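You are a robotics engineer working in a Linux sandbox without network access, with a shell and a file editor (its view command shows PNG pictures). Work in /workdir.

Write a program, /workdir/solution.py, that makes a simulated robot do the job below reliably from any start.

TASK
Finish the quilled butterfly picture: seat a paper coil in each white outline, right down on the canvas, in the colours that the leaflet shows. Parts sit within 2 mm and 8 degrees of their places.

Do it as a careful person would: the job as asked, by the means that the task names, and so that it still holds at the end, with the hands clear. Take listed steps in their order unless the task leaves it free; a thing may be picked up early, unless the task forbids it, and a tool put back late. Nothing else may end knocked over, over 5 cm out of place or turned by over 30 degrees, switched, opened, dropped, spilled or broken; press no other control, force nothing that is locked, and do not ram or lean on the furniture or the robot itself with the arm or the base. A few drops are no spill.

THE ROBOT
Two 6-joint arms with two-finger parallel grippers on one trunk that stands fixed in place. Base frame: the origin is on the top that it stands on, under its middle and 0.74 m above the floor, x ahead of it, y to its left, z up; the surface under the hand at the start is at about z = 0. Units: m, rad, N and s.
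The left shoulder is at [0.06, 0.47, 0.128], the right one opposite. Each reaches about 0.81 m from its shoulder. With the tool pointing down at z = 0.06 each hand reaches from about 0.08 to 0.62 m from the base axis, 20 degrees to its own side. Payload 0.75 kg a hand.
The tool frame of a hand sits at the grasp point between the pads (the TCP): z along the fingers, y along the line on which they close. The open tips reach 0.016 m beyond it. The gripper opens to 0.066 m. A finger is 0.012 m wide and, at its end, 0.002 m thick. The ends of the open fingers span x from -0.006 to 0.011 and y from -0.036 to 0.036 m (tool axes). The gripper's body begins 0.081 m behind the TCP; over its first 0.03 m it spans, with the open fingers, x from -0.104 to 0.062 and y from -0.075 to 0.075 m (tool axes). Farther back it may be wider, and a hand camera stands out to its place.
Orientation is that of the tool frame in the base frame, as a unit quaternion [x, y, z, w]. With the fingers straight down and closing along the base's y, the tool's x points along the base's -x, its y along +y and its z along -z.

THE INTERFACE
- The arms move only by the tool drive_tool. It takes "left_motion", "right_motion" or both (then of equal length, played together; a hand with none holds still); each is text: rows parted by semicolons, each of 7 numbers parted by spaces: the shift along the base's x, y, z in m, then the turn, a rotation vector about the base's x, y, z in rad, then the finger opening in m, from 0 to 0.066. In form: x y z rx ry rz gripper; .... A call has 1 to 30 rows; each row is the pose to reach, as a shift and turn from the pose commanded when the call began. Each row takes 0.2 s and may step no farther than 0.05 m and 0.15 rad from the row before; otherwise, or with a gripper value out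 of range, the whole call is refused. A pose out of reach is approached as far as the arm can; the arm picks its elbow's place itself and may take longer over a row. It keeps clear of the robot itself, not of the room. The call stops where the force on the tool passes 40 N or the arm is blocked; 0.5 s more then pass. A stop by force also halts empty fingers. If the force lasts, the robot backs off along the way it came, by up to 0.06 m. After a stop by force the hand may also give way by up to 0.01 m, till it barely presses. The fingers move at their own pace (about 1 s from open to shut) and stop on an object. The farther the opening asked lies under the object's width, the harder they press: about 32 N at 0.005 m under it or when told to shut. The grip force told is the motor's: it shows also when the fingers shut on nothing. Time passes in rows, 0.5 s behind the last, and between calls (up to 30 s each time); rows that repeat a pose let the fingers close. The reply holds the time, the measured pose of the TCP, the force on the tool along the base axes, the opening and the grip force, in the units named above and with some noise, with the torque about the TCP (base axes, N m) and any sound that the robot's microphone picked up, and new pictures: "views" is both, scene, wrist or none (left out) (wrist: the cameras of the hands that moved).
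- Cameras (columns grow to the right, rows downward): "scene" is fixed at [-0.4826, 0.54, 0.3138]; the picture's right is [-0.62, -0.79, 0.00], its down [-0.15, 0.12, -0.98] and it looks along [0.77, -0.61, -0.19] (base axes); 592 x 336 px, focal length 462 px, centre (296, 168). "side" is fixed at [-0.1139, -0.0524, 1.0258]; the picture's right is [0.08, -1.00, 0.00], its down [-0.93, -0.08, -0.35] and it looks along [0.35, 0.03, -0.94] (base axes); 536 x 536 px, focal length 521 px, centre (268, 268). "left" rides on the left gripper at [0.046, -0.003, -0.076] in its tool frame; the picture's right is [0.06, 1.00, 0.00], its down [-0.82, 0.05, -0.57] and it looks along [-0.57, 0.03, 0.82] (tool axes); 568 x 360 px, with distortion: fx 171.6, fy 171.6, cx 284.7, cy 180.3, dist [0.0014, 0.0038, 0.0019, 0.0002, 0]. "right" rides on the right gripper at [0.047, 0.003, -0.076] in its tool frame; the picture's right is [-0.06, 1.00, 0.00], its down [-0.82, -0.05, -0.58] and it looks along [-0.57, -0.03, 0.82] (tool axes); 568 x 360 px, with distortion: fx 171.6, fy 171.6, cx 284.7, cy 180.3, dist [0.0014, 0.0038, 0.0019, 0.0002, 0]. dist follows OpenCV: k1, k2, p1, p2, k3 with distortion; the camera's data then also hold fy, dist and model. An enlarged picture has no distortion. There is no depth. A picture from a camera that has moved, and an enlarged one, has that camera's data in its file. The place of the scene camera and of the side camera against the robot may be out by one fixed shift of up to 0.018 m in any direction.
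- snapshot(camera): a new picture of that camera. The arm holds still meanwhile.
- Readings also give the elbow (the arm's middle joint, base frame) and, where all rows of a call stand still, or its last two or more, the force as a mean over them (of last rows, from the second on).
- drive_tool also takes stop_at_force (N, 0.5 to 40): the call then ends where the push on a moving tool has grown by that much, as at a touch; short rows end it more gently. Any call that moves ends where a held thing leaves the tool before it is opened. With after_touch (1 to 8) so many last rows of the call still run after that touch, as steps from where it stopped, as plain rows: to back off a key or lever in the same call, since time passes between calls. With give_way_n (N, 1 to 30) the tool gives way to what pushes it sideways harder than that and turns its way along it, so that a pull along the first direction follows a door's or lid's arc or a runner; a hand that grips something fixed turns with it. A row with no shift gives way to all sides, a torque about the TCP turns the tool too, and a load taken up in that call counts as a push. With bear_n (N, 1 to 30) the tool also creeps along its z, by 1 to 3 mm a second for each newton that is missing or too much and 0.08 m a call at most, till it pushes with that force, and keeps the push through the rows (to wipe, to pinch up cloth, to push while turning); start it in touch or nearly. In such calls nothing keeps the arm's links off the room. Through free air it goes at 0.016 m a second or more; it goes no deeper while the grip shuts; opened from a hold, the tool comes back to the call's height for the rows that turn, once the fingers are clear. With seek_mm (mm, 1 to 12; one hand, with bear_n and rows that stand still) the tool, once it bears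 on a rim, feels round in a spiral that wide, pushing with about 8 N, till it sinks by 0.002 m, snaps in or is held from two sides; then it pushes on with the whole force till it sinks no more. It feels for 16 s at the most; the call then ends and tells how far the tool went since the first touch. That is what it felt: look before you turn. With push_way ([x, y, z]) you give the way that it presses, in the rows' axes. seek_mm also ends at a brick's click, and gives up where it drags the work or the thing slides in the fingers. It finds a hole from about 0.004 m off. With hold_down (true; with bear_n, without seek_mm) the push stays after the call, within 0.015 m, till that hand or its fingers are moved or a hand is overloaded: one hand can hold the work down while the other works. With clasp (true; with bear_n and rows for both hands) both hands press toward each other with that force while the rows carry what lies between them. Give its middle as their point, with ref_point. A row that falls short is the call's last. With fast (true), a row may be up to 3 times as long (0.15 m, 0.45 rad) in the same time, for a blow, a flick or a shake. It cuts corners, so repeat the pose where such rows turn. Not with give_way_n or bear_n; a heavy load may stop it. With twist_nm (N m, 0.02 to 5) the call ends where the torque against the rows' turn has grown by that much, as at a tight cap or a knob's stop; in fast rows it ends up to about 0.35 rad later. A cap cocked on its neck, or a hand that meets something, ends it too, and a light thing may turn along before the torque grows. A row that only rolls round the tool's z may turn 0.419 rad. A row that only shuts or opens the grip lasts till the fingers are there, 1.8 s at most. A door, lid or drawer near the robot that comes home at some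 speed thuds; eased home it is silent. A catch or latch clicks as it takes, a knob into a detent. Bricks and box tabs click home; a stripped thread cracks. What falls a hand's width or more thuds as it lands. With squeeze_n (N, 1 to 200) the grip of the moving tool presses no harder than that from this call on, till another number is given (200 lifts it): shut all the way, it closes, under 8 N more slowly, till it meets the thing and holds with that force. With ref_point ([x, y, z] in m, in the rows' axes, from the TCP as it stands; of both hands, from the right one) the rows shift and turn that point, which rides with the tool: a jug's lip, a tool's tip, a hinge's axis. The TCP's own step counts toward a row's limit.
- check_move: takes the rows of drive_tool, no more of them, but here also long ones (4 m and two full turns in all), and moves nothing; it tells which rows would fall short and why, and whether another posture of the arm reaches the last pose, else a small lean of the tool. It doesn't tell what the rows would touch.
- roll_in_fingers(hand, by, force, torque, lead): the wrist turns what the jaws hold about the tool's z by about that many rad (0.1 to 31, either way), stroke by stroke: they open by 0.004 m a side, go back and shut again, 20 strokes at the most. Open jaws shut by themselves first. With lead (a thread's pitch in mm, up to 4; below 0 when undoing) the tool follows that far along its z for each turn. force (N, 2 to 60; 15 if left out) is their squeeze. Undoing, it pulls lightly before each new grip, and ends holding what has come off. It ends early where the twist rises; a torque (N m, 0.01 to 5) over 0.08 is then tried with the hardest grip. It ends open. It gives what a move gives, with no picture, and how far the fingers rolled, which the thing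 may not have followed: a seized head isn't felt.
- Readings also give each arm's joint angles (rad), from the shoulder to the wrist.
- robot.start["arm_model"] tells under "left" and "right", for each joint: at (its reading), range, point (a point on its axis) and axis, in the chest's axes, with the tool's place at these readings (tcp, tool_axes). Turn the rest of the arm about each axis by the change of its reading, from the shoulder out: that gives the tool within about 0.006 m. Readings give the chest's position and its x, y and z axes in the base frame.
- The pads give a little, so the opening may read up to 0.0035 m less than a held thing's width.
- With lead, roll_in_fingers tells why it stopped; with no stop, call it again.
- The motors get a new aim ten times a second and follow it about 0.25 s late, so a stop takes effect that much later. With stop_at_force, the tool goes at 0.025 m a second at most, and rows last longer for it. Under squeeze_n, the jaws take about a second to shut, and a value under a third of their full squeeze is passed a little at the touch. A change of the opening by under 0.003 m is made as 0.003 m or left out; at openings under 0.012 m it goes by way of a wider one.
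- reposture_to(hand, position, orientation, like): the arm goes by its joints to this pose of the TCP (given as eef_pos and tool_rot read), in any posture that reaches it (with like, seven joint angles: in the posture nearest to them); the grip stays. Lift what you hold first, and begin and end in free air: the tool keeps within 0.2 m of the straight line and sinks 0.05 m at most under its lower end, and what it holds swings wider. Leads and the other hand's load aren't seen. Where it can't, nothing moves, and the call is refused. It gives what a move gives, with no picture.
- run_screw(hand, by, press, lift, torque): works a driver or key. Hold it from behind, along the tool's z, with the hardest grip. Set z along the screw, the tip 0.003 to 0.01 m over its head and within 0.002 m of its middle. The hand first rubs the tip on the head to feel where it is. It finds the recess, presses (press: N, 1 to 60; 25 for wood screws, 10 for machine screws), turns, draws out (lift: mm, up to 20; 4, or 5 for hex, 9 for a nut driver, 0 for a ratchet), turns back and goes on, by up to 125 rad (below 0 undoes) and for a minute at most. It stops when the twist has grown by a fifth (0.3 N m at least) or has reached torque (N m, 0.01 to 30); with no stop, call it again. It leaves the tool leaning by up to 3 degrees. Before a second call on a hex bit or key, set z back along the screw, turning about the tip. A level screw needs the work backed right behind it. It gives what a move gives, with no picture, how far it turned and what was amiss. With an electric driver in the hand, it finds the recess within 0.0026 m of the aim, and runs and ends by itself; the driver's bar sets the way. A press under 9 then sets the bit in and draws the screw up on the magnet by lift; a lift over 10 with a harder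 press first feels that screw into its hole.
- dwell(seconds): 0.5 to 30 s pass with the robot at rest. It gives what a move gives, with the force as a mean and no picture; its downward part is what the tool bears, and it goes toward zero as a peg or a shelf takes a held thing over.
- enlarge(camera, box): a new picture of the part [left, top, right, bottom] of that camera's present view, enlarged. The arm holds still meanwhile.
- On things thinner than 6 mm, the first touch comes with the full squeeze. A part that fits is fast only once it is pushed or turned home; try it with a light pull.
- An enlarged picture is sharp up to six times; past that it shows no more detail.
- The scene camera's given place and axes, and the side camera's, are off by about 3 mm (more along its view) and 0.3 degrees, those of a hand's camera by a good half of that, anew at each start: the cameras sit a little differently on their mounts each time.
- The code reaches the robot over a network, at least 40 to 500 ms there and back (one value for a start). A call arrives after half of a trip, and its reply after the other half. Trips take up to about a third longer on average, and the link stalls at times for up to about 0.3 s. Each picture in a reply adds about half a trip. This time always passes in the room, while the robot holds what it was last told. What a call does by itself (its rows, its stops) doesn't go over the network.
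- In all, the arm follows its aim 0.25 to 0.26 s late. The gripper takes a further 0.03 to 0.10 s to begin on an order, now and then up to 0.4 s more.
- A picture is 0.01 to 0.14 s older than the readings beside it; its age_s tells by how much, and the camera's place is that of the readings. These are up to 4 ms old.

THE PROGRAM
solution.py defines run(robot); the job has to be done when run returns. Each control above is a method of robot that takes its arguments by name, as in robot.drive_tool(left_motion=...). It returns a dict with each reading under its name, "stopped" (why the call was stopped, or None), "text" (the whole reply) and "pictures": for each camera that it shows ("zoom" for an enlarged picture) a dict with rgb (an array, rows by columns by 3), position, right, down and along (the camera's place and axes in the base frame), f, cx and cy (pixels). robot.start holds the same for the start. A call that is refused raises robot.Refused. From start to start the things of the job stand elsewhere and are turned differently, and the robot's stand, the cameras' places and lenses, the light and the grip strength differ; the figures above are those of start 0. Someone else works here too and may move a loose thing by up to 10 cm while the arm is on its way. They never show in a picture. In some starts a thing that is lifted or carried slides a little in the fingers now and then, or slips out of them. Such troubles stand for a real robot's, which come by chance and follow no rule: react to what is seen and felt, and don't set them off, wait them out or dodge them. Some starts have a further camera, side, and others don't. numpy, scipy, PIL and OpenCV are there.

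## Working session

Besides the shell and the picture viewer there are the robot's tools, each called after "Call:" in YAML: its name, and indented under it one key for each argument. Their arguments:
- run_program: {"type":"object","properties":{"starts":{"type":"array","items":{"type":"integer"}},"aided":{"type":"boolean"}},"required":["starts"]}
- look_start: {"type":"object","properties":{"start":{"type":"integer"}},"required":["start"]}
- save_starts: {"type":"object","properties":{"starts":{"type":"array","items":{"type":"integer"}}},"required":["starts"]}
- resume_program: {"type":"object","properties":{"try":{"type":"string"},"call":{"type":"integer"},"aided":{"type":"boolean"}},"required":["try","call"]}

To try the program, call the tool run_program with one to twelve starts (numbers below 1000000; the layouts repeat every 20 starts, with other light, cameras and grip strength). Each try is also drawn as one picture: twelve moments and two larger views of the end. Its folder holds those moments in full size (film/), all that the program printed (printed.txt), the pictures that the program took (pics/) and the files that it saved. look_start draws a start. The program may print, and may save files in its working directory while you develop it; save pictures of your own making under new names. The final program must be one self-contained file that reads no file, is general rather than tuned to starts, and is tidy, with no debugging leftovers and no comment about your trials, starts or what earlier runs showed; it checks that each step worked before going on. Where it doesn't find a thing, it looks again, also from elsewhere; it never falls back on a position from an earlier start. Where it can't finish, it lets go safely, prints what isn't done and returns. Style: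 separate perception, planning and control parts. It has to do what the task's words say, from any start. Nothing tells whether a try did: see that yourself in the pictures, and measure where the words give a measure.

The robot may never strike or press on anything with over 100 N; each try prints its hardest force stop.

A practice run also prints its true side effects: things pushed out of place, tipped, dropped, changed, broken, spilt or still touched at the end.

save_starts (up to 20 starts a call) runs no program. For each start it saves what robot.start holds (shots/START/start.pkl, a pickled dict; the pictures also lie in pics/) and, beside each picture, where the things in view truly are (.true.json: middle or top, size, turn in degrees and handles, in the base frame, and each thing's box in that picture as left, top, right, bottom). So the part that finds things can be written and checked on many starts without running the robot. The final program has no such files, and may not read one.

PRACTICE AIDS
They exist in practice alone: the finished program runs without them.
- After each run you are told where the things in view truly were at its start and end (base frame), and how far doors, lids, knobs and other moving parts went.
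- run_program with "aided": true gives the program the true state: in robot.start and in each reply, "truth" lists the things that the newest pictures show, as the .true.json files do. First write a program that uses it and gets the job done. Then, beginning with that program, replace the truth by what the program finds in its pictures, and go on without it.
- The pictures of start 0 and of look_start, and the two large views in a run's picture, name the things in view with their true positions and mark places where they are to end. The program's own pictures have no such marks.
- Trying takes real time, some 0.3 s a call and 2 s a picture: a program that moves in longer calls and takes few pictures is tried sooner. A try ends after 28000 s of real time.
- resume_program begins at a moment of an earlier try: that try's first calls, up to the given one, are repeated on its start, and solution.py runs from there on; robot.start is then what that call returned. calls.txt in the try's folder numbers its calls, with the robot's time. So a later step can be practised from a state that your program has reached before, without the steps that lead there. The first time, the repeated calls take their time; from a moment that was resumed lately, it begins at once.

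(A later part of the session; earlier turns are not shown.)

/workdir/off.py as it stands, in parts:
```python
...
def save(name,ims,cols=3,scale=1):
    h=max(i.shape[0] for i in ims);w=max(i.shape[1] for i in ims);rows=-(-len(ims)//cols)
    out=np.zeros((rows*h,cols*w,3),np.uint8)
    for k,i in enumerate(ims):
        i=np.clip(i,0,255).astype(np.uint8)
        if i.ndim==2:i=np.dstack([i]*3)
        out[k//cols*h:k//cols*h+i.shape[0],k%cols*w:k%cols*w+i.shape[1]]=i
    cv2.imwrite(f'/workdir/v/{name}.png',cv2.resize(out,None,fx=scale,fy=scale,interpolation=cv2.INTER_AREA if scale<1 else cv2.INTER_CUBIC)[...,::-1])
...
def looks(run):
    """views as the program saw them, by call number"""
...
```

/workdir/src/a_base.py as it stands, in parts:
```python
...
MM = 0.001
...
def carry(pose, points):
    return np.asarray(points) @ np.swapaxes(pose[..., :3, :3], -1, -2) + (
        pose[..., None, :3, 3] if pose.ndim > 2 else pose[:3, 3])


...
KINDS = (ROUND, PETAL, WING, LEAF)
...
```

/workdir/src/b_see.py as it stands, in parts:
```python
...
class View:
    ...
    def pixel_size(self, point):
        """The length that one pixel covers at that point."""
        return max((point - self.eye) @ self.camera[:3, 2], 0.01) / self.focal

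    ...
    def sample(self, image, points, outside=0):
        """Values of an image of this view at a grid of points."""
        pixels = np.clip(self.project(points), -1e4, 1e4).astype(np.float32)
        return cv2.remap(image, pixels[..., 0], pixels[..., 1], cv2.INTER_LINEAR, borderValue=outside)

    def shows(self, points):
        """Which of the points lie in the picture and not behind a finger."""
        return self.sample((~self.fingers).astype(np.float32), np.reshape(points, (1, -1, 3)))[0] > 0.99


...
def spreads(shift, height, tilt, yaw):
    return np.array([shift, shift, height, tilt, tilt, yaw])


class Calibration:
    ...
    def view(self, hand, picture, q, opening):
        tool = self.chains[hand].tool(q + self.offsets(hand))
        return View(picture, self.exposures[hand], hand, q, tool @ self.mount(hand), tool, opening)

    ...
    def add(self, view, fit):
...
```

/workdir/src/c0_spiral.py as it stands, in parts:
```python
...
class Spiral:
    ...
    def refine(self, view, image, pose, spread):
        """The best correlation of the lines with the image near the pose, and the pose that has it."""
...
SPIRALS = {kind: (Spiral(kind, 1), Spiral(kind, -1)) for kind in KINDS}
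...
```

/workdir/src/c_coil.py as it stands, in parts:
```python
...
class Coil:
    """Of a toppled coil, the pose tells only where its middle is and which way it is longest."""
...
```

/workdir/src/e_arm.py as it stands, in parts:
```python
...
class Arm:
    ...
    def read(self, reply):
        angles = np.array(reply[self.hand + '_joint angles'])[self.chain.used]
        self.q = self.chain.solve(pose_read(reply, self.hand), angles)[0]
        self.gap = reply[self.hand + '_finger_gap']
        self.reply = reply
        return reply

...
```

```bash
cd /workdir && cat src/g_work.py
```

```text
# ======================================================================================================
# Control: moving one coil
# ======================================================================================================

APPROACH_HEIGHT = 0.04
HOVER_HEIGHT = WALL_HEIGHT + 10 * MM
# The hand sinks as its fingers close, by this share of its distance from the shoulder.
SINKING = 0.004
# Where the coil is aimed, in the frame of its outline, on the first and on later attempts to seat it.
SEATING_AIMS = MM * np.array([(0, 0), (0, 0), (-0.6, 0), (0.6, 0), (0, 0.6), (0, -0.6)])


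class Lost(Exception):
    """The coil is no longer where it was, on the table or in the fingers."""


class Transfer:
    """Carries out one move, and checks each step of it."""

    def __init__(self, bench, planner, move):
        self.bench, self.planner, self.move = bench, planner, move
        self.scene, self.space = bench.scene, bench.space
        self.arm, self.coil = bench.use(move.hand), move.coil
        self.source = self.coil.pose
        self.canvas = bench.calibration.canvas
        self.held = None
        self.spiral_error = np.eye(4)
        self.allowance = np.zeros(2)

    def run(self):
        """Tells whether the move went as planned, or has only to be planned anew."""
        if not self.approach():
            return self.give_up(self.source)
        if self.is_outdated():
            return True
        if not self.take():
            return self.give_up(self.source)
        if self.move.outline is None:
            return self.set_down(self.move.goal) or self.give_up(self.move.goal)
        if not self.seat():
            self.put_aside()
            return False
        self.release()
        return self.confirm()

    def give_up(self, pose):
        """Has the planner avoid this grasp for a coil at that pose."""
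        self.planner.avoid(self.arm.hand, pose @ self.move.grasp.grip)
        return False

    def measure_lying(self):
        if not self.scene.locate(self.arm.look(self.coil.middle, 0.16), self.coil):
            raise Lost

    def is_outdated(self):
        """Whether the coil lies so differently from the plan that the grasp has to be chosen anew."""
        change, grasp = offset(self.source, self.coil.pose), self.move.grasp
        tool = self.coil.pose @ grasp.grip
        _, cost = self.space.rate(self.arm.hand, tool[None], grasp.opening, self.coil, slack=0.06)
        return norm(change[:2]) > 9 * MM or norm(change[3:5]) > 0.1 or abs(change[5]) > 0.25 or cost[0] >= NO_WAY

    def approach(self):
        """Brings the open hand over the coil."""
        arm, grasp = self.arm, self.move.grasp
        goal = self.coil.pose @ grasp.grip
        above = arm.chain.solve(raised(goal, APPROACH_HEIGHT), arm.chain.solve(goal)[0])[0]
        if not self.bench.travel(arm, above, grasp.opening):
            return False
        self.measure_lying()
        return True

    def stage(self, tool):
        """Takes the tool to that pose, as Arm.go does. A sideways miss is allowed for on the next attempt."""
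        arrived = self.arm.go(rigid((*self.allowance, 0.0)) @ tool)
        self.allowance = np.clip(self.allowance + offset(self.arm.tool, tool)[:2], -5 * MM, 5 * MM)
        return arrived

    def reach(self):
        """Lowers the open fingers round the coil, and tells whether they got there."""
        arm, grip = self.arm, self.move.grasp.grip
        if not self.stage(raised(self.coil.pose @ grip, 0.018)):
            return False
        self.measure_lying()
        goal = raised(self.coil.pose @ grip, SINKING * norm(self.coil.middle - arm.chain.shoulder))
        error = offset(arm.tool, goal)
        print('    stage', error * U)  #D
        if norm(error[:2]) > 4.5 * MM or norm(error[3:]) > 0.1 or not arm.shift(error[:3] + (0.0, 0.0, 7 * MM)):
            return False
        for _ in range(2):
            moved = arm.shift(offset(arm.tool, goal)[:3])
            error = offset(arm.tool, goal)
            print('    down', error * U)  #D
            if error[2] > -1 * MM or not moved:
                break
        return abs(error[2]) < 2 * MM and norm(error[:2]) < 3 * MM

    def take(self):
        """Grips the coil and lifts it."""
        arm, coil = self.arm, self.coil
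        for _ in range(3):
            if self.reach():
                break
            STAT.append('r')  #D
            arm.rise(APPROACH_HEIGHT - offset(coil.pose @ self.move.grasp.grip, arm.tool)[2])
        else:
            return False
        self.source = coil.pose
        arm.grip(0.0)
        print('    grip', arm.gap, arm.reply[arm.hand + '_grip_force'])  #D
        if not self.grips():
            self.release()
            self.give_up(self.source)
            raise Lost
        view = arm.look(coil.middle, 0.1)
        follow_coil(view, coil, spreads(5 * MM, 1 * MM, SLIGHT_TILT, 0.13), spreads(8 * MM, 2 * MM, 0.13, 0.7))
        self.held = inverse(arm.tool) @ coil.pose
        self.lift()
        return True

    def grips(self):
        return self.arm.gap > 0.6 * self.coil.kind.width

    def check_grip(self):
        self.coil.pose = self.arm.tool @ self.held
        if not self.grips():
            print('# DROP', ncall(), show(self.coil.pose))  #D
            self.held = None
            self.arm.rise(max(TRAVEL_HEIGHT - self.coil.pose[2, 3], 0.01))
            raise Lost

    def lift(self):
        self.arm.rise(max(TRAVEL_HEIGHT - (self.arm.tool @ self.held)[2, 3], 0.01))
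        self.check_grip()

    def bring(self, goal):
        """Carries the coil to the place high over the goal, and tells whether it got there."""
        tool = raised(goal, TRAVEL_HEIGHT - goal[2, 3]) @ inverse(self.held)
        q, cost = self.space.rate(self.arm.hand, tool[None], self.arm.gap, self.coil, slack=0.06)
        arrived = cost[0] < NO_WAY and self.bench.travel(self.arm, q[0], spare=self.coil)
        self.check_grip()
        return arrived

    def lower(self, goal, height):
        """Shifts the coil's middle to that height over where the goal has it."""
        middle = (self.coil.kind.centre, 0.0, 0.0)
        self.arm.shift(carry(raised(goal, height), middle) - carry(self.arm.tool @ self.held, middle))
        print('    lower', show(inverse(goal) @ self.arm.tool @ self.held), self.arm.reply[self.arm.hand + '_force'])  #D

    def view_held(self):
        """Finds the held coil, which may have slid or tipped, by its spiral. Gives the view, or None."""
        self.check_grip()
        view = self.arm.look(self.coil.middle, 0.12)
        choices = spreads(4 * MM, 2 * MM, SLIGHT_TILT, 0.07), spreads(10 * MM, 5 * MM, 0.37, 0.19)
        return view if follow_coil(view, self.coil, *choices) else None

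    def measure_held(self):
        """Measures the held coil by its edges, and the canvas under it in the same view, and tells if it could."""
        view = self.view_held()
        if view is None:
            return False
        others = [other.corners() for other in self.scene.coils if other is not self.coil]
        fit = fit_coil(view, self.coil, spreads(2 * MM, 1.5 * MM, 0.015, 0.05), 1.5 * MM, others, exact=True)
        print('    exact', fit and (fit.visible, round(fit.share, 2)), fit and offset(self.coil.pose, fit.pose) * U)  #D
        self.spiral_error = inverse(self.coil.pose) @ fit.pose if fit else np.eye(4)
        self.coil.pose = self.coil.pose @ self.spiral_error
        self.held = inverse(view.tool) @ self.coil.pose
        self.canvas = self.scene.canvas_in(view, self.canvas)
        return True

    def tip_height(self):
        """How far the fingers end above the coil's foot."""
        return min(carry(inverse(self.held), finger_corners(side, self.arm.gap))[:, 2].min() for side in (-1, 1))

    def seat(self):
        """Lines the coil up and lowers it, again and again until it has gone right down into its outline."""
        place, self.allowance = inverse(self.canvas) @ self.move.goal, np.zeros(2)
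        for aim in SEATING_AIMS:
            print('  --', ncall(), aim * 1e3)  #D
            if not self.bring(self.canvas @ place):
                break
            if not self.measure_held() or self.tip_height() < 4.5 * MM:
                STAT.append('tips%.1f' % (self.tip_height() * 1e3))  #D
                return False
            aimed = place @ rigid((*aim, 0.0))
            if self.hover(aimed):
                self.lower(self.canvas @ aimed, WALL_HEIGHT + 3 * MM)
                self.lower(self.canvas @ aimed, -2 * MM)
                if self.is_down(self.canvas @ place):
                    return True
            else: STAT.append('h')  #D
            self.lift()
        return self.give_up(self.move.goal)

    def hover(self, place):
        """Holds the coil close over that place of the canvas, and tells whether it is lined up with it."""
        self.stage(raised(self.canvas @ place, HOVER_HEIGHT) @ inverse(self.held))
        seen = self.measure_held()
        error = offset(self.coil.pose, self.canvas @ place)
        print('    hover', error * U, 'tips %.1f' % (self.tip_height() * 1e3))  #D
        return seen and norm(error[:2]) < 3.5 * MM and norm(error[3:5]) < 0.05 and abs(error[5]) < 0.025

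    def is_down(self, goal):
        """Whether the held coil's foot is on the canvas all round, or as near it as the fingers let it get."""
        view = self.view_held()
        if view is None:
            STAT.append('t')  #D
            return False
        self.coil.pose = self.coil.pose @ self.spiral_error
        self.held = inverse(view.tool) @ self.coil.pose
        print('   ', ncall(), 'contact', show(inverse(goal) @ self.coil.pose), 'foot %.1f' % (foot_height(self.coil, goal) * 1e3))  #D
        STAT.append('%.1f' % (foot_height(self.coil, goal) * 1e3))  #D
        return foot_height(self.coil, goal) < 1.5 * MM + max(WALL_HEIGHT - self.tip_height(), 0.0)

    def release(self):
        self.arm.grip(min(max(self.arm.gap, self.coil.kind.width) + 0.009, FULL_OPENING))
        self.held = None
        self.arm.rise(APPROACH_HEIGHT)

    def confirm(self):
        """Looks at the coil that was let go, if need be from aside too, and tells whether it sits in its outline."""
        def is_seated(view):
            return self.scene.check_seat(view, self.scene.canvas_in(view, self.canvas), self.move.outline, self.coil)

        if is_seated(self.arm.look(self.coil.middle, 0.14)):
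            return True
        STAT.append('again')  #D
        view = self.bench.close_up(self.coil.middle)
        if view and is_seated(view):
            return True
        STAT.append('UNSEATED')  #D
        if not (view and self.scene.locate(view, self.coil)):
            raise Lost
        return False

    def place_below(self):
        return levelled(self.coil.pose, self.scene.ground(self.coil.middle))

    def set_down(self, goal):
        """Puts the coil down at the goal and tells so, or else back where it came from."""
        arrived = self.bring(goal)
        if not arrived:
            goal = self.source
            if not self.bring(goal):
                goal = self.place_below()
        if self.view_held():
            self.held = inverse(self.arm.tool) @ self.coil.pose
        self.arm.go(raised(goal, 0.016) @ inverse(self.held))
        self.lower(goal, 6 * MM)
        self.lower(goal, -1.5 * MM)
        self.check_grip()
        self.release()
        self.coil.pose = goal
        self.measure_lying()
        return arrived

    def put_aside(self):
        """Puts the coil down on a free place, to be taken afresh."""
        grasp = Grasp(inverse(self.held), self.move.grasp.opening, 0.0)
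        goal = self.planner.resting_place(self.arm.hand, grasp, self.coil)
        self.set_down(self.source if goal is None else goal)


class Righting(Transfer):
    """Brings a toppled coil to a free place, and pushes it over there if it stands on its side."""
    OPENING = 0.05
    # The way of the pushing fingertip: how far it is past the coil's near face, and how far over the coil's top.
    PUSH = MM * np.array([(-4, -12), (5, -3), (15, 0), (26, 0)])

    def run(self):
        if not (self.approach() and self.take()):
            return self.give_up(self.source)
        goal = self.move.goal if self.bring(self.move.goal) else self.place_below()
        standing = self.arm.gap < COIL_HEIGHT + 2.5 * MM
        self.arm.go(raised(goal, 0.018) @ inverse(self.held))
        self.lower(goal, 8 * MM)
        self.lower(goal, standing * STANDING_RISE - 1 * MM)
        self.check_grip()
        self.arm.grip(self.OPENING)
        self.held, self.coil.pose = None, goal
        if standing:
            self.push_over(goal[2, 3] + self.coil.kind.width)
        self.arm.rise(APPROACH_HEIGHT)
        if not self.bench.find_again(self.coil):
            raise Lost
        return True

    def measure_lying(self):
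        """A toppled coil shows no spiral, so its pose stays as it was found."""

    def grips(self):
        return self.arm.gap > 0.6 * COIL_HEIGHT

    def push_over(self, top):
        STAT.append('push')  #D
        tool = self.arm.tool
        way, tips = unit(tool[:3, 1] * (1, 1, 0)), carry(tool, FINGER)[:, 2].min()
        touch = way * (self.OPENING - COIL_HEIGHT) / 2 + (0.0, 0.0, top - tips)
        shifts = [touch + way * past + (0.0, 0.0, over) for past, over in self.PUSH]
        self.arm.follow([self.arm.angles_for(rigid(shift) @ tool) for shift in shifts], step=4 * MM)
        self.coil.pose = rigid(way * (COIL_HEIGHT + self.coil.kind.width) / 2) @ self.coil.pose


# ======================================================================================================
# The job
# ======================================================================================================

class Job:
    ROUNDS = 3
    MOST_MOVES = 50
    MOST_FAILURES = 7

    def __init__(self, robot):
        self.bench = Bench(robot)
        self.scene = self.bench.scene
        self.planner = Planner(self.scene, self.bench.space)
        self.refused = robot.Refused
        self.moves_left = self.MOST_MOVES
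        self.transfer = None

    def next_move(self):
        """The leaflet asks for the round coil first."""
        coils = [coil for coil in self.scene.loose() if coil.failures < self.MOST_FAILURES]
        outlines = self.scene.open_outlines()
        first = [outline for outline in outlines if outline.kind is ROUND]
        return self.planner.next_move(coils, first) or self.planner.next_move(coils, outlines)

    def carry_out(self, move):
        print('=====', ncall(), move.hand, move.coil.kind.name, move.coil.colour, 'cost %.2f' % move.cost, move.outline and self.scene.outlines.index(move.outline), show(move.coil.pose), show(move.grasp.grip))  #D
        STAT.append('| %d %s%s' % (ncall(), move.coil.kind.name[0], self.scene.outlines.index(move.outline) if move.outline else '>'))  #D
        self.moves_left -= 1
        self.transfer = (Righting if move.coil.toppled else Transfer)(self.bench, self.planner, move)
        try:
            if not self.transfer.run():
                STAT.append('FAIL')  #D
                move.coil.failures += 1
                self.bench.look_round(move.coil.middle)
                self.bench.search()
        except Lost:
            STAT.append('LOST')  #D
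            self.scene.lose(move.coil)
            self.bench.search(move.coil.middle)

    def inspect(self):
        """Looks at every seated coil once more. One that is no longer down in its outline counts as loose."""
        unchecked = [outline for outline in self.scene.outlines if outline.coil]
        while unchecked:
            first = unchecked.pop(0)
            view = self.bench.close_up(first.coil.middle)
            if view is None:
                continue
            canvas = self.scene.canvas_in(view, self.bench.calibration.canvas)
            if not self.scene.check_seat(view, canvas, first, first.coil):
                STAT.append('REDO%d' % self.scene.outlines.index(first))  #D
                first.coil = None
            shown = [outline for outline in unchecked if view.shows(outline.coil.corners()).all()]
            for outline in shown:
                if self.scene.check_seat(view, canvas, outline, outline.coil):
                    unchecked.remove(outline)

    def run(self):
        self.bench.prepare()
        for _ in range(self.ROUNDS):
            self.bench.search()
            while self.moves_left and (move := self.next_move()):
                self.carry_out(move)
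            STAT.append('| %d' % ncall())  #D
            self.inspect()
            if not self.scene.open_outlines():
                break
            self.bench.recheck()
        self.bench.look_at(self.bench.active.hand, self.bench.calibration.canvas[:3, 3] + (0, 0, WALL_TOP), 0.25, 0.42, 0.0)  #D
        note('final')  #D

    def withdraw(self):
        """Puts down what is still in the hand, and takes the hand out of the way."""
        if self.transfer and self.transfer.held is not None:
            with suppress(Lost, self.refused):
                self.transfer.put_aside()
        with suppress(self.refused):
            self.bench.park()


def run(robot):
    job = Job(robot)
    try:
        job.run()
    except Exception as trouble:
        print('Not done: %s (%s).' % (trouble, type(trouble).__name__))
        print(''.join('# ' + line + '\n' for line in _tb.format_exc().split('\n')))  #D
    job.withdraw()
    for outline in job.scene.open_outlines():
        print('Not done: a %s outline has no coil.' % outline.kind.name)
```

```bash
cd /workdir && ls runs | tail -15 && cat off.py && cat /tmp/ed.py && d=$(ls -d runs/049_*69 | head -1) && echo $d && ls $d && grep -n "wing" $d/trace.txt | head -20
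```

```text
047_start620026
048_start500006
048_start620026
049_start2263
049_start610004
049_start62
049_start620020
049_start68
049_start69
049_start71
049_start73
049_start731140
049_start731157
049_start75
049_start78
import pickle,sys,time,json,glob,os
SRC=[f for f in('a_base','b_see','c_coil','c0_spiral','c1_leaflet','c2_scene','d_plan','e_arm') if os.path.exists(f'/workdir/src/{f}.py')]
exec('from builtins import *\n'+''.join(open('/workdir/src/'+f+'.py').read() for f in SRC))
np.set_printoptions(precision=3,suppress=True,linewidth=200)
U=np.array([1e3,1e3,1e3,57.3,57.3,57.3])
KN={'round coil':ROUND,'petal coil':PETAL,'wing coil':WING,'leaf coil':LEAF}
def load(run):
    L=pickle.load(open(f'/workdir/runs/{run}/log.pkl','rb'));st=L[0]['r']
    cal=Calibration({h:Chain(st,h) for h in HANDS},{h:inverse(pose_read(st,h))@camera_pose(st['pictures'][h]) for h in HANDS},{h:Exposure(st['pictures'][h]) for h in HANDS})
    pics=[];last={h:st for h in HANDS};n=0
    for e in L[1:]:
        if e['tag']=='cal': cal.values=e['values']
        if 'kw' in e:
            n+=1
            for h in HANDS:
                if h+'_eef_pos' in e['r']: last[h]=e['r']
            if e['tag']=='enlarge':
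                h=e['kw']['camera'];r=last[h]
                pics.append(dict(n=n,h=h,pic=e['r']['pictures']['zoom'],q=np.array(r[h+'_joint angles'])[cal.chains[h].used],gap=r[h+'_finger_gap'],what='cal',truth=e['r'].get('truth'),box=e['kw']['box']))
        if e['tag']=='view': pics[-1]['what']=e['what']
    return L,st,cal,pics
def mk(cal,p): return cal.view(p['h'],p['pic'],p['q'],p['gap'])
def save(name,ims,cols=3,scale=1):
    h=max(i.shape[0] for i in ims);w=max(i.shape[1] for i in ims);rows=-(-len(ims)//cols)
    out=np.zeros((rows*h,cols*w,3),np.uint8)
    for k,i in enumerate(ims):
        i=np.clip(i,0,255).astype(np.uint8)
        if i.ndim==2:i=np.dstack([i]*3)
        out[k//cols*h:k//cols*h+i.shape[0],k%cols*w:k%cols*w+i.shape[1]]=i
    cv2.imwrite(f'/workdir/v/{name}.png',cv2.resize(out,None,fx=scale,fy=scale,interpolation=cv2.INTER_AREA if scale<1 else cv2.INTER_CUBIC)[...,::-1])
def recal(run,verbose=False):
    L,st,cal,pics=load(run)
    f=f'/tmp/cal_{run}.pkl'
    if os.path.exists(f) and not verbose:
        cal.values,cal.gains=pickle.load(open(f,'rb'));return L,st,cal,pics
    c=cal.values[24:28].copy();cal.values=cal.values*0;cal.values[24:28]=c
    for p in pics:
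        if p['what']=='cal':
            v=mk(cal,p);fit=sight_canvas(v,cal.canvas)
            if verbose: print(run,p['h'],fit and (fit.visible,round(fit.share,2)))
            if fit and fit.share>.9: cal.add(v,fit)
    pickle.dump((cal.values,cal.gains),open(f,'wb'))
    return L,st,cal,pics
def true_pose(t):
    k=KN[t['name']];return planar(*t['centre'][:2],np.radians(t['yaw']+180))@rigid((-k.centre,0,0))
def true_leaflet(T):
    l=[t for t in T if t['name']=='leaflet'][0];return planar(*l['centre'][:2],np.radians(l['yaw']))@rigid((0,-.0965,0))
def draw(v,coils,col=(0,255,255)):
    im=np.clip(v.rgb,0,255).astype(np.uint8).copy()
    for c in coils:
        e,_=c.kind.body.silhouette(carry(inverse(c.pose),v.eye))
        for p in v.project(carry(c.pose,e)): cv2.circle(im,(int(round(p[0])),int(round(p[1]))),1 if v.pixel_size(c.middle)<.0005 else 0,col,-1)
    return im
WANT={(ROUND,'yellow'),(PETAL,'pink'),(PETAL,'purple'),(WING,'orange'),(LEAF,'green')}
def looks(run):
    """views as the program saw them, by call number"""
    L=pickle.load(open(f'/workdir/runs/{run}/log.pkl','rb'));st=L[0]['r']
    cal=Calibration({h:Chain(st,h) for h in HANDS},{h:inverse(pose_read(st,h))@camera_pose(st['pictures'][h]) for h in HANDS},{h:Exposure(st['pictures'][h]) for h in HANDS})
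    out={};n=0
    for e in L[1:]:
        if 'kw' in e:
            n+=1
            if e['tag']=='enlarge': pic=e['r']['pictures']['zoom']
        if e['tag']=='look':
            cal.values=e['values'];cal.gains=e['gains'];cal.exposures[e['h']].gains=e['gains'][e['h']];v=cal.view(e['h'],pic,e['q'],e['gap']);v.canvas=cal.canvas;v.width=e['width'];v.point=e['point'];out[n]=v
    cal.sightings={'left':[1]}
    return L,cal,out
def sub(path, old, new, count=1):
    s=open(path).read(); assert s.count(old)>=1, (path, old); open(path,'w').write(s.replace(old,new,count))
def cut(path, start, end, new=''):
    s=open(path).read(); i=s.index(start); j=s.index(end,i) if end else len(s); open(path,'w').write(s[:i]+new+s[j:])
runs/049_start69
calls.txt
film
film.png
log.pkl
pics
printed.txt
solution.py
trace.txt
163:===== 182 right wing orange cost 0.00 7 [ 352.66 -256.87   -0.4    -0.     -0.    -90.33] [  -1.     0.    24.5 -180.     0.     0. ]
296:===== 308 right wing orange cost 4.98 None [  14.24 -131.64   -0.4    -0.     -0.   -171.12] [ -4.55   0.88  22.34  13.39 140.51  -4.74]
319:===== 333 right wing orange cost 2.02 None [ 237.67 -203.08    1.6     0.      0.    120.  ] [  6.51   0.    21.5    0.   180.     0.  ]
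327:===== 351 right wing orange cost 2.03 None [ 215.9  -186.54   18.01    0.      0.     33.  ] [   4.51    0.     21.5  -180.      0.      0.  ]
371:===== 502 right wing orange cost 0.00 8 [ 221.43 -188.91   -0.64    0.      0.    120.17] [  -1.     0.    24.5 -180.     0.     0. ]
436:===== 551 right wing orange cost 0.00 7 [ 291.84  -81.14   16.05   -0.     -0.   -139.29] [  -1.     0.    24.5 -180.     0.     0. ]
479:===== 579 right wing orange cost 0.00 8 [ 271.11 -125.79   15.25    0.      0.     91.56] [  -1.     0.    24.5 -180.     0.     0. ]
544:===== 628 right wing orange cost 0.00 7 [ 291.57  -81.59   16.08   -0.     -0.   -139.67] [  -1.     0.    24.5 -180.     0.     0. ]
589:===== 656 right wing orange cost 0.00 8 [ 269.42 -126.18   14.95    0.      0.     92.04] [  -1.     0.    24.5 -180.     0.     0. ]
648:Not done: a wing outline has no coil.
```

```bash
cd /workdir && sed -n 160,200p runs/049_start69/trace.txt; sed -n 296,480p runs/049_start69/trace.txt | cut -c1-200; tail -3 runs/049_start69/trace.txt
```

```text
    canvas (42, 0.95) [ 0.76 -0.14 -0.63 -0.02  0.05  0.06]
    182 spiral 0.91 [-0.24 -0.42 -0.74  0.56  0.64  0.16]
    seated? aside 0.4 tilt 0.9 foot -0.4
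===== 182 right wing orange cost 0.00 7 [ 352.66 -256.87   -0.4    -0.     -0.    -90.33] [  -1.     0.    24.5 -180.     0.     0. ]
    185 spiral 0.79 [-2.25  0.49 -2.89 -1.08  0.16  0.84]
    185 spiral 0.79 False
    185 spiral 0.79 False
    187 spiral 0.84 [-0.54  0.48  0.35 -0.56  0.18  0.02]
    187 spiral 0.84 False
    187 spiral 0.84 False
    stage [ -0.23   1.22 -17.15   0.1   -0.05   0.33]
    down [ 0.2  -0.21 -0.18  0.07 -0.08  0.11]
    grip 0.0195 18.6
    191 spiral 0.85 [-1.67 -0.33 -0.36 -0.05  0.52  1.27]
  -- 192 [0. 0.]
    194 spiral 0.83 [-0.02  0.02 -0.11 -0.02  0.17  0.01]
    194 spiral 0.83 False
    exact (40, 1.0) [-0.61 -0.11  1.01  0.03  0.14 -0.03]
    canvas (80, 1.0) [-0.79 -0.52 -1.03 -0.07 -0.07  0.33]
    196 spiral 0.81 [ 0.61  0.06 -0.93 -0.11 -0.25  0.05]
    196 spiral 0.81 False
    exact (41, 1.0) [-0.34  0.05 -1.04  0.2   0.13  0.27]
    canvas (44, 0.98) [-0.41  0.12 -0.31  0.06  0.01 -0.25]
    hover [ -0.92   0.46 -13.82  -0.13   0.18  -0.37] tips 9.3
    lower [-0.2   0.02  8.91  0.01  0.22  0.53] [0.9, 1.8, 3.3]
    lower [ 0.61  0.18 -1.31 -0.    0.21  0.56] [1.8, 1.7, 8.9]
    199 spiral 0.83 [ 0.22 -0.04  1.05 -0.18  0.24 -0.32]
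    199 spiral 0.83 False
    199 contact [ 0.71  0.09 -1.3  -0.27 -0.05  0.51] foot -1.2
    canvas (42, 1.0) [ 0.19 -0.09 -0.33  0.08  0.03  0.09]
    202 spiral 0.76 [ 0.07 -0.44 -0.76 -0.11  0.47  0.12]
    seated? aside 0.6 tilt 0.5 foot -0.6
===== 202 right petal pink cost 0.00 5 [ 234.84 -383.49   -0.4    -0.     -0.   -107.9 ] [  1.    0.   24.5   0.  180.    0. ]
    205 spiral 0.88 [-3.29  2.89 -1.05 -0.34 -0.1   1.67]
    207 spiral 0.87 [-0.43  0.22  0.26 -0.4  -0.   -0.03]
    stage [  0.15   0.59 -18.23   0.13  -0.19   0.27]
    down [-0.11 -0.6  -0.2   0.07 -0.22 -0.13]
    grip 0.0242 18.8
    211 spiral 0.87 [-0.32 -0.89 -1.58 -1.59  0.49 -0.16]
  -- 212 [0. 0.]
    214 spiral 0.86 [-0.11 -0.05  0.1  -0.19  0.13  0.12]
===== 308 right wing orange cost 4.98 None [  14.24 -131.64   -0.4    -0.     -0.   -171.12] [ -4.55   0.88  22.34  13.39 140.51  -4.74]
    312 spiral 0.67 [-2.98  0.21  0.18  0.23  0.03  0.  ]
    312 spiral 0.67 False
    312 spiral 0.67 False
    314 spiral 0.66 [-0.62 -0.29  0.33  0.4   0.07  0.09]
    314 spiral 0.66 False
    314 spiral 0.66 False
    stage [ -1.4   -0.2  -16.47   0.05   0.52   0.  ]
    down [ 0.48  0.54  0.76  0.13  0.04 -0.21]
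    grip 0.0198 18.7
    318 spiral 0.50 False
    318 spiral 0.50 False
    321 spiral 0.50 False
    321 spiral 0.50 False
    lower [-0.64 -0.79  5.67  0.04  0.39  0.1 ] [1.8, -0.7, 3.1]
    lower [ 0.7  -0.23 -1.12  0.11  0.31  0.16] [2.0, 0.3, 3.6]
    327 spiral 0.56 False
    327 spiral 0.56 False
    327 spiral 0.56 False
    triangulated [ 234.92 -198.3     5.35] miss 4.7 yaw 120 widths 95.2 181.9
    333 spiral 0.00 False
    333 spiral 0.34 False
    333 spiral 0.00 False
===== 333 right wing orange cost 2.02 None [ 237.67 -203.08    1.6     0.      0.    120.  ] [  6.51   0.    21.5    0.   180.     0.  ]
    stage [  0.29   0.04 -16.41   0.     0.03  -0.02]
    down [ 0.29 -0.22 -0.93 -0.02 -0.01 -0.07]
    grip 0.0 3.8
    triangulated [ 220.52 -183.54   25.51] miss 2.8 yaw 33 widths 101.5 130.9
    351 spiral 0.10 False
    351 spiral 0.00 False
    351 spiral 0.12 False
===== 351 right wing orange cost 2.03 None [ 215.9  -186.54   18.01    0.      0.     33.  ] [   4.51    0.     21.5  -180.      0.      0.  ]
    stage [  0.41  -0.43 -17.19   0.12  -0.14   0.16]
    down [ 0.1   0.24  0.18  0.1  -0.17  0.09]
    grip 0.0 17.0
    triangulated [ 193.87 -244.82   -8.95] miss 1.8 yaw 90 widths 19.5 94.8
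    triangulated [ 280.15 -346.16   -1.55] miss 2.0 yaw 93 widths 43.3 128.4
    triangulated [ 223.26 -399.87  -13.7 ] miss 4.5 yaw 90 widths 14.0 65.3
    triangulated [ 219.69 -186.29    6.77] miss 0.6 yaw 96 widths 22.4 34.7
    465 spiral 0.32 False
    465 spiral 0.77 [ 1.16  2.86 -2.24 -0.    0.17 24.17]
    465 spiral 0.77 False
===== 465 left leaf green cost 2.89 None [169.51  60.07  16.24   0.     0.   -60.35] [  1.    0.   21.5   0.  180.    0. ]
    467 spiral 0.89 [ 0.09 -1.22  0.18  0.48  0.3   0.03]
    469 spiral 0.88 [ 0.16  1.43 -0.02  0.63  0.27  0.1 ]
    stage [ -0.57   1.12 -17.05  -0.18   0.2    0.22]
    down [-0.54  0.75  0.3  -0.01  0.19  0.3 ]
    grip 0.0198 19.3
    473 spiral 0.84 [ 0.32  0.36 -0.21  0.09 -0.08  0.02]
    476 spiral 0.85 [ 0.16 -0.11  0.03 -0.37 -0.19 -0.02]
    lower [ 0.32  0.35  6.73 -0.04  0.17 -0.12] [0.0, -1.4, 3.4]
    lower [ 0.11  0.44 -0.6  -0.17  0.2  -0.04] [0.5, -0.6, 7.6]
    482 spiral 0.91 [ 0.13  0.23 -1.42 -0.2   0.68 -0.05]
===== 482 left leaf green cost 0.73 10 [150.13 140.23  -1.42   0.     0.    -0.05] [   1.33   -0.     25.85 -177.98    0.     26.9 ]
    485 spiral 0.92 [-0.81 -1.07  0.6   0.01 -0.31 -0.04]
    487 spiral 0.91 [ 0.56 -0.7   1.02  0.01 -0.29  0.03]
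    stage [ -0.62  -0.72 -15.45   0.31   0.21  -0.17]
    down [ 0.36  0.2   0.85  0.34  0.14 -0.11]
    grip 0.0195 19.2
    491 spiral 0.88 [-0.68 -0.26 -0.71  0.3   0.17  0.02]
  -- 492 [0. 0.]
    494 spiral 0.88 [ 0.1   0.12  0.02 -0.11 -0.34  0.04]
    exact (41, 1.0) [-0.08 -0.42 -0.47  0.08  0.04  0.16]
    canvas (34, 1.0) [ 1.51  0.63 -0.27  0.02  0.1   0.13]
    496 spiral 0.88 [ 0.1   0.49  0.53 -0.02 -0.15 -0.16]
    exact (42, 1.0) [-0.1  -0.48 -0.49  0.06  0.08  0.14]
    canvas (31, 1.0) [ 0.09 -0.29  0.36 -0.04 -0.    0.05]
    hover [  0.51  -0.41 -16.75  -0.16   0.19   0.11] tips 9.5
    lower [ 0.75 -0.62  7.14 -0.13 -0.18 -0.15] [0.1, -1.5, 3.7]
    lower [-0.63 -1.01 -0.78 -0.09 -0.01 -0.03] [0.5, -1.1, 6.3]
    499 spiral 0.87 [ 0.09  0.41  0.46 -0.3  -0.09 -0.14]
    499 contact [-0.71 -1.01 -0.8  -0.14  0.22 -0.03] foot -0.7
    canvas (44, 1.0) [-0.01  0.07 -0.77  0.1  -0.04 -0.12]
    502 spiral 0.90 [ 0.52 -0.56 -0.08  0.03 -0.39 -0.09]
    seated? aside 0.7 tilt 0.4 foot -0.0
===== 502 right wing orange cost 0.00 8 [ 221.43 -188.91   -0.64    0.      0.    120.17] [  -1.     0.    24.5 -180.     0.     0. ]
    505 spiral 0.77 [-0.48  0.45 -0.32  0.99  0.35 -0.01]
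    505 spiral 0.77 False
    505 spiral 0.77 False
    507 spiral 0.75 [ 0.28  0.97 -0.29  0.93  0.27 -0.05]
    507 spiral 0.75 False
    507 spiral 0.75 False
    stage [  0.32   1.29 -18.04   0.04  -0.03  -0.24]
    down [ 0.07 -0.35  0.26  0.02 -0.07 -0.3 ]
    grip 0.0195 18.7
    511 spiral 0.80 [ 0.2   0.07 -0.49 -0.26 -0.31 -0.07]
    511 spiral 0.80 False
  -- 512 [0. 0.]
    514 spiral 0.80 [-0.03  0.05  0.12  0.29  0.16 -0.07]
    514 spiral 0.80 False
    exact (40, 1.0) [-0.35  0.41 -0.11  0.   -0.26 -0.65]
    canvas (39, 1.0) [-0.66 -0.94  0.17 -0.01  0.01  0.13]
    516 spiral 0.77 [ 0.38 -0.34  0.06  0.25  0.13  0.61]
    516 spiral 0.77 False
    exact (40, 1.0) [-0.35  0.33 -0.43  0.03 -0.2  -0.41]
    canvas (25, 1.0) [ 0.21  0.57 -0.11  0.    0.    0.02]
    hover [  0.33   0.69 -15.51  -0.38   0.11  -0.1 ] tips 8.6
    lower [-1.22  0.53  8.2  -0.11 -0.38  0.12] [1.5, 1.7, 3.2]
    lower [ 0.23 -0.17 -1.85 -0.09 -0.39  0.15] [0.8, 1.5, 3.2]
    519 spiral 0.77 [ 0.34 -0.26  0.41  0.13  0.29  0.44]
    519 spiral 0.77 False
    519 contact [ 0.3  -0.16 -1.87 -0.   -0.55  0.18] foot -1.7
    canvas None None
    522 spiral 0.76 [ 0.92  0.1  -2.13  0.83  0.09  0.53]
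    seated? aside 1.1 tilt 0.8 foot -1.8
    canvas (111, 1.0) [ 0.57 -0.55 -0.45  0.04 -0.07 -0.11]
    525 spiral 0.69 [ 0.39  0.51 -1.39 -0.11  0.84 -0.  ]
    seated? aside 0.2 tilt 0.8 foot -1.2
    525 spiral 0.70 [ 0.69 -0.36 -0.28  0.45  0.13  0.49]
    seated? aside 0.7 tilt 0.5 foot -0.0
    525 spiral 0.76 [-0.44 -0.19 -0.25  0.14  0.18  0.32]
    seated? aside 0.7 tilt 0.2 foot -0.1
    525 spiral 0.70 [-0.19  0.14  0.23 -0.33  0.53 -0.14]
    seated? aside 0.5 tilt 0.6 foot 0.5
    525 spiral 0.80 [ 0.46 -0.18 -0.38 -0.03 -0.17 -0.03]
    seated? aside 0.5 tilt 0.2 foot -0.3
    canvas (61, 1.0) [ 1.04  0.02  0.23  0.06 -0.05  0.04]
    527 spiral 0.86 [ 0.6  -0.1  -0.49  0.23  0.11  1.1 ]
    seated? aside 0.5 tilt 0.3 foot -0.4
    527 spiral 0.84 [-0.31  0.56 -0.22  0.01  0.32  0.45]
    seated? aside 0.7 tilt 0.3 foot -0.2
    canvas (117, 0.99) [-0.92 -0.09 -0.53 -0.05 -0.03  0.17]
    529 spiral 0.56 False
    canvas (74, 1.0) [-0.45  0.47 -0.86  0.01 -0.06  0.14]
    531 spiral 0.54 False
    canvas (46, 1.0) [ 0.4   0.47  0.28  0.09 -0.11  0.13]
    533 spiral 0.85 [ 0.12 -0.64 -0.41 -0.4  -0.41 -0.05]
    seated? aside 0.8 tilt 0.6 foot -0.2
    533 spiral 0.76 [ 0.35 -0.38 -0.44 -0.27  0.06 -0.02]
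    seated? aside 0.9 tilt 0.3 foot -0.3
    535 spiral 0.56 False
    535 spiral 0.56 False
    535 spiral 0.56 False
    537 spiral 0.66 [ 0.06 -0.15 -1.06 -0.85  1.12  0.53]
    537 spiral 0.66 False
    537 spiral 0.66 False
    triangulated [287.75 -82.98  26.01] miss 0.4 yaw 21 widths 20.7 32.1
    551 spiral 0.18 False
    551 spiral 0.73 [   9.23    3.82   -2.38   -0.55   -0.06 -160.3 ]
    551 spiral 0.25 False
===== 551 right wing orange cost 0.00 7 [ 291.84  -81.14   16.05   -0.     -0.   -139.29] [  -1.     0.    24.5 -180.     0.     0. ]
    554 spiral 0.71 [-0.57 -1.23 -1.29 -0.31  0.78  0.72]
    554 spiral 0.71 False
    554 spiral 0.71 False
    556 spiral 0.75 [-0.47  0.82  0.78 -0.4   0.67 -0.26]
    556 spiral 0.75 False
    556 spiral 0.75 False
    stage [  0.78   0.91 -15.96   0.14  -0.19   0.08]
    down [ 0.65 -0.21  0.66 -0.05 -0.03 -0.49]
    grip 0.0195 19.6
    560 spiral 0.80 [-0.37  0.16 -1.06  0.06 -0.1   0.78]
    560 spiral 0.80 False
  -- 561 [0. 0.]
    563 spiral 0.84 [ 0.11  0.16  0.29  1.34 -1.21 -0.47]
    exact (40, 0.97) [-0.15  0.17  0.39  0.08  0.13 -0.02]
    canvas (49, 0.98) [-0.34 -1.35 -0.93 -0.06 -0.09  0.31]
    565 spiral 0.83 [ 0.41  0.03 -0.61  0.44 -0.86  0.09]
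    565 spiral 0.83 False
    exact (40, 0.93) [-0.25  0.07  0.41  0.1   0.18 -0.17]
    canvas (12, 1.0) [-0.36  0.26  0.09  0.    0.   -0.04]
    hover [  0.78   0.15 -16.2   -0.6    0.73  -0.01] tips 8.9
    lower [-3.43 -1.75 11.   -0.08  1.6   0.02] [-0.3, 0.5, 3.1]
    lower [-1.1  -0.55  1.83 -0.27  1.79  0.17] [1.9, 4.7, 11.9]
    568 spiral 0.83 [ 0.18 -0.08  1.6   2.56 -2.44 -0.  ]
    568 spiral 0.85 False
    568 contact [-1.01 -0.58  3.82 -0.77  5.23  0.  ] foot 4.8
  -- 569 [0. 0.]
    571 spiral 0.81 [ 0.52  0.25 -0.52  0.72 -1.03  0.2 ]
    571 spiral 0.81 False
    exact (39, 0.9) [-0.23 -0.06  0.67 -0.08  0.04  0.57]
    canvas (46, 0.96) [ 0.52 -0.66  0.23  0.    0.01 -0.08]
    573 spiral 0.82 [ 0.39  0.24 -0.81  0.72 -0.64 -0.42]
    573 spiral 0.82 False
    exact (36, 0.94) [ 0.26  0.38 -0.55  0.44  0.07 -0.52]
    canvas (20, 1.0) [-0.64  0.16  0.05 -0.   -0.   -0.01]
    hover [ -2.17   0.05 -14.01  -0.97   0.59   0.88] tips 7.4
    lower [-3.2   0.97 11.71 -0.43  1.48 -0.87] [1.4, 1.9, 2.7]
    lower [-0.05  0.21 -0.76 -0.52  1.62 -0.83] [3.7, 2.8, 5.1]
    576 spiral 0.85 [-0.09 -0.17  0.34 -0.18  0.05  0.63]
    576 contact [-0.32  0.16 -0.97 -0.8   1.7  -0.72] foot -0.6
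    canvas (12, 1.0) [ 0.77  0.26 -0.58 -0.02 -0.02  0.01]
    579 spiral 0.78 [-0.24 -0.69 -1.36 -0.04  0.77 -0.29]
    seated? aside 0.9 tilt 0.8 foot -1.1
===== 579 right wing orange cost 0.00 8 [ 271.11 -125.79   15.25    0.      0.     91.56] [  -1.     0.    24.5 -180.     0.     0. ]
    582 spiral 0.76 [ 0.35  0.05 -0.73  0.97  0.1   0.17]
    689 spiral 0.68 False
Not done: a wing outline has no coil.
# FAULT right bright1.6 | 49 r0 -0.8 | 69 p4 2.0 0.2 | 96 p2 2.6 0.2 | 123 p1 0.3 | 142 p3 0.1 | 161 l9 -0.6 | 182 w7 -1.2 | 202 p5 3.4 0.8 | 230 p6 0.8 | 250 l> | 267 l10 2.4 c 2.3 FAIL | 308 w> LOST s x | 333 w> LOST s x x | 351 w> LOST s x x x x x x x x s x x x x x x x s x x x x x s s x s x | 465 l> | 482 l10 -0.7 | 502 w8 -1.7 c | 522 REDO7 REDO8 s s s s x | 551 w7 4.8 -0.6 | 579 w8 -0.9 | 599 REDO7 REDO8 s s s s x | 628 w7 c 1.8 -1.5 | 656 w8 -1.5 | 676 REDO8 || 692 calls
```

```bash
cd /workdir && cat > /tmp/a1.py <<'E'
exec(open('/workdir/off.py').read())
def ncall(): return 0
def note(*a,**k): pass
STAT=[]
L,cal,V=looks('049_start69')
print({h:(e.dazzled,e.gains) for h,e in cal.exposures.items()}, np.percentile(L[0]['r']['pictures']['right']['rgb'][...,1],75))
save('a',[V[n].picture['rgb'] for n in (318,321,327,529,531,535)],3,0.8)
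E
python3 /tmp/a1.py
```

```text
{'left': (np.False_, array([0.909, 0.985, 1.105])), 'right': (np.False_, array([0.949, 0.988, 1.063]))} 234.0
```

View /workdir/v/a.png

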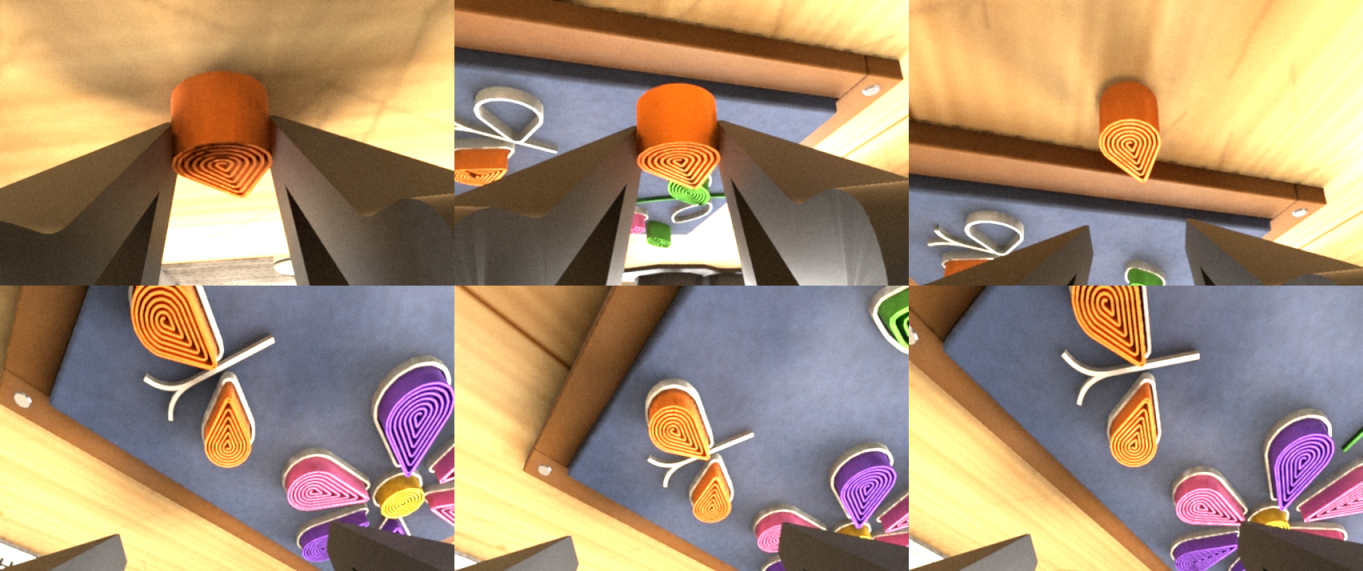

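```bash
cd /workdir && cat > /tmp/a2.py <<'E'
exec(open('/workdir/off.py').read())
def ncall(): return 0
def note(*a,**k): pass
STAT=[]
from multiprocessing import Pool
import collections
KK={k.name:k for k in KINDS}
def lines_of(view,point,g):
    pixel=view.pixel_size(point);grey=np.log(g+10)
    l=cv2.GaussianBlur(grey,(0,0),0.25*MM/pixel)-cv2.GaussianBlur(grey,(0,0),1.2*MM/pixel);l[view.fingers]=0;return l
def one(run):
    cv2.setNumThreads(1)
    L,cal,V=looks(run);n=0;out=[];seen=set()
    for e in L[1:]:
        if 'kw' in e:n+=1
        if e['tag']=='spiral' and n in V and e['score']>0.49 and (n,e['colour']) not in seen:
            seen.add((n,e['colour']))
            if len(seen)%2: continue
            v=V[n];k=KK[e['kind']];c=Coil(k,e['colour'],e['pose'])
            pts=carry(c.pose,SPIRALS[k][0].grid[SPIRALS[k][0].face]);sh=v.shows(pts)
            raw=v.sample(np.float32(v.picture['rgb']),pts[None])[0,sh]
            clip=(raw>250).mean(0);lev=raw.mean(0)
            res=[]
            for g in (v.rgb.max(2),v.rgb.mean(2),np.median(v.rgb,2),v.rgb.min(2)):
                im=lines_of(v,c.middle,g)
                res.append(max(max(s.refine(v,im,c.pose@q,spreads(2*MM,1*MM,.01,.05))[0] for q in ([np.eye(4)] if k.symmetry else k.equivalents)[:1]) for s in SPIRALS[k]))
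            out.append((e['colour'],e['score'],*res,clip.max(),np.sort(clip)[1],lev.max()))
    return run,out
if __name__=='__main__':
    runs=sys.argv[1:]
    with Pool(8) as p:
        for run,out in p.map(one,runs):
            print(run,open(f'/workdir/runs/{run}/trace.txt').read().split('# ')[-1][:24])
            for col in ('orange','pink','purple','green'):
                a=np.array([o[1:] for o in out if o[0]==col])
                if len(a): print('   %-7s n=%2d'%(col,len(a)),'mean',a[:,1:5].mean(0).round(2),'min',a[:,1:5].min(0).round(2),'clip %.2f %.2f lev %.0f'%tuple(a[:,5:].max(0)))
E
nproc; time python3 /tmp/a2.py $(ls runs | grep -E '^(049|048)_' | grep -v start71)
```

```text
2
Still running in the background as job /tmp/bash_jobs.1000/e68434e7b03e (pid 12174).
```

```bash
cat /tmp/bash_jobs.1000/e68434e7b03e/stdout /tmp/bash_jobs.1000/e68434e7b03e/stderr; ps aux --sort=-%cpu | head -12; free -g
```

```text
2
USER       PID %CPU %MEM    VSZ   RSS TTY      STAT START   TIME COMMAND
root        51  1.7  0.0      0     0 ?        S    09:50  12:02 [kswapd0]
root         1  0.5  0.3  67808 14796 ?        S<Ll 09:50   4:00 /process_api --firecracker-init --addr 0.0.0.0:2024 --max-ws-buffer-size 32768 --block-local-connections --log-vsock-port 5002 --control-vsock-port 5001 --listen-vsock-port 2024 --tcp-readiness-only --auth-required
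               total        used        free      shared  buff/cache   available
Mem:               3           2           1           0           0           1
Swap:              0           0           0
```

```bash
kill -- -$(cat /tmp/bash_jobs.1000/e68434e7b03e/pid); sleep 2; cd /workdir && sed -i 's/if len(seen)%2: continue/if len(seen)%5: continue/; s/Pool(8)/Pool(2)/; s/p.map(one,runs)/p.imap(one,runs)/' /tmp/a2.py && export OMP_NUM_THREADS=1 OPENBLAS_NUM_THREADS=1 && time timeout 500 python3 -u /tmp/a2.py 049_start69 048_start500006 048_start620026 049_start62 049_start68 049_start73
```

```text
049_start69 FAULT right bright1.6 | 
   orange  n=14 mean [0.74 0.85 0.86 0.9 ] min [0.54 0.73 0.74 0.76] clip 0.73 0.01 lev 247
   pink    n= 7 mean [0.84 0.88 0.88 0.89] min [0.7  0.81 0.82 0.83] clip 0.47 0.11 lev 230
   purple  n= 5 mean [0.9  0.91 0.91 0.91] min [0.87 0.89 0.89 0.88] clip 0.24 0.05 lev 174
   green   n= 7 mean [0.64 0.64 0.64 0.65] min [0.58 0.59 0.58 0.59] clip 0.03 0.00 lev 140
048_start500006 s s s s x s | 62 r0 4.5 
   orange  n= 5 mean [0.89 0.92 0.92 0.93] min [0.84 0.88 0.89 0.91] clip 0.00 0.00 lev 130
   pink    n= 6 mean [0.7  0.8  0.81 0.85] min [0.35 0.61 0.6  0.73] clip 0.51 0.27 lev 238
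   purple  n= 6 mean [0.73 0.81 0.8  0.84] min [0.65 0.76 0.75 0.81] clip 0.32 0.24 lev 216
   green   n= 3 mean [0.85 0.84 0.84 0.82] min [0.82 0.81 0.8  0.77] clip 0.25 0.03 lev 172
048_start620026 | 47 r0 -1.3 | 67 p1 0.3
   orange  n= 3 mean [0.91 0.93 0.93 0.93] min [0.89 0.91 0.91 0.9 ] clip 0.07 0.00 lev 178
   pink    n= 5 mean [0.9  0.92 0.91 0.92] min [0.87 0.88 0.89 0.9 ] clip 0.00 0.00 lev 141
   purple  n= 7 mean [0.91 0.92 0.92 0.92] min [0.88 0.9  0.9  0.91] clip 0.00 0.00 lev 105
   green   n= 3 mean [0.91 0.9  0.89 0.88] min [0.86 0.85 0.83 0.84] clip 0.00 0.00 lev 76
049_start62 FAULT left blue | 49 r0 
   orange  n= 3 mean [0.89 0.92 0.92 0.94] min [0.87 0.9  0.91 0.92] clip 0.00 0.00 lev 150
   pink    n= 4 mean [0.88 0.9  0.9  0.91] min [0.87 0.89 0.88 0.89] clip 0.01 0.00 lev 159
   purple  n= 6 mean [0.9  0.91 0.9  0.91] min [0.86 0.87 0.86 0.88] clip 0.20 0.00 lev 146
   green   n= 4 mean [0.82 0.84 0.83 0.84] min [0.62 0.65 0.65 0.67] clip 0.00 0.00 lev 101
049_start68 FAULT right blur | 51 r0
   orange  n= 3 mean [0.71 0.75 0.76 0.8 ] min [0.61 0.66 0.66 0.76] clip 0.00 0.00 lev 130
   pink    n= 6 mean [0.87 0.89 0.89 0.9 ] min [0.8  0.82 0.82 0.83] clip 0.00 0.00 lev 139
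   purple  n= 4 mean [0.89 0.89 0.89 0.88] min [0.87 0.88 0.88 0.86] clip 0.00 0.00 lev 116
   green   n= 3 mean [0.6  0.61 0.6  0.59] min [0.56 0.57 0.57 0.51] clip 0.00 0.00 lev 97
049_start73 FAULT right bright2 s s 
   orange  n= 4 mean [0.79 0.9  0.89 0.93] min [0.76 0.87 0.86 0.91] clip 0.65 0.25 lev 239
   pink    n= 9 mean [0.87 0.89 0.88 0.89] min [0.82 0.81 0.8  0.8 ] clip 0.48 0.17 lev 210
   purple  n= 4 mean [0.91 0.91 0.91 0.91] min [0.9  0.91 0.91 0.91] clip 0.00 0.00 lev 108
   green   n= 4 mean [0.73 0.73 0.73 0.74] min [0.57 0.58 0.58 0.6 ] clip 0.21 0.01 lev 163
real	0m23.089s
user	0m37.015s
sys	0m0.999s
```

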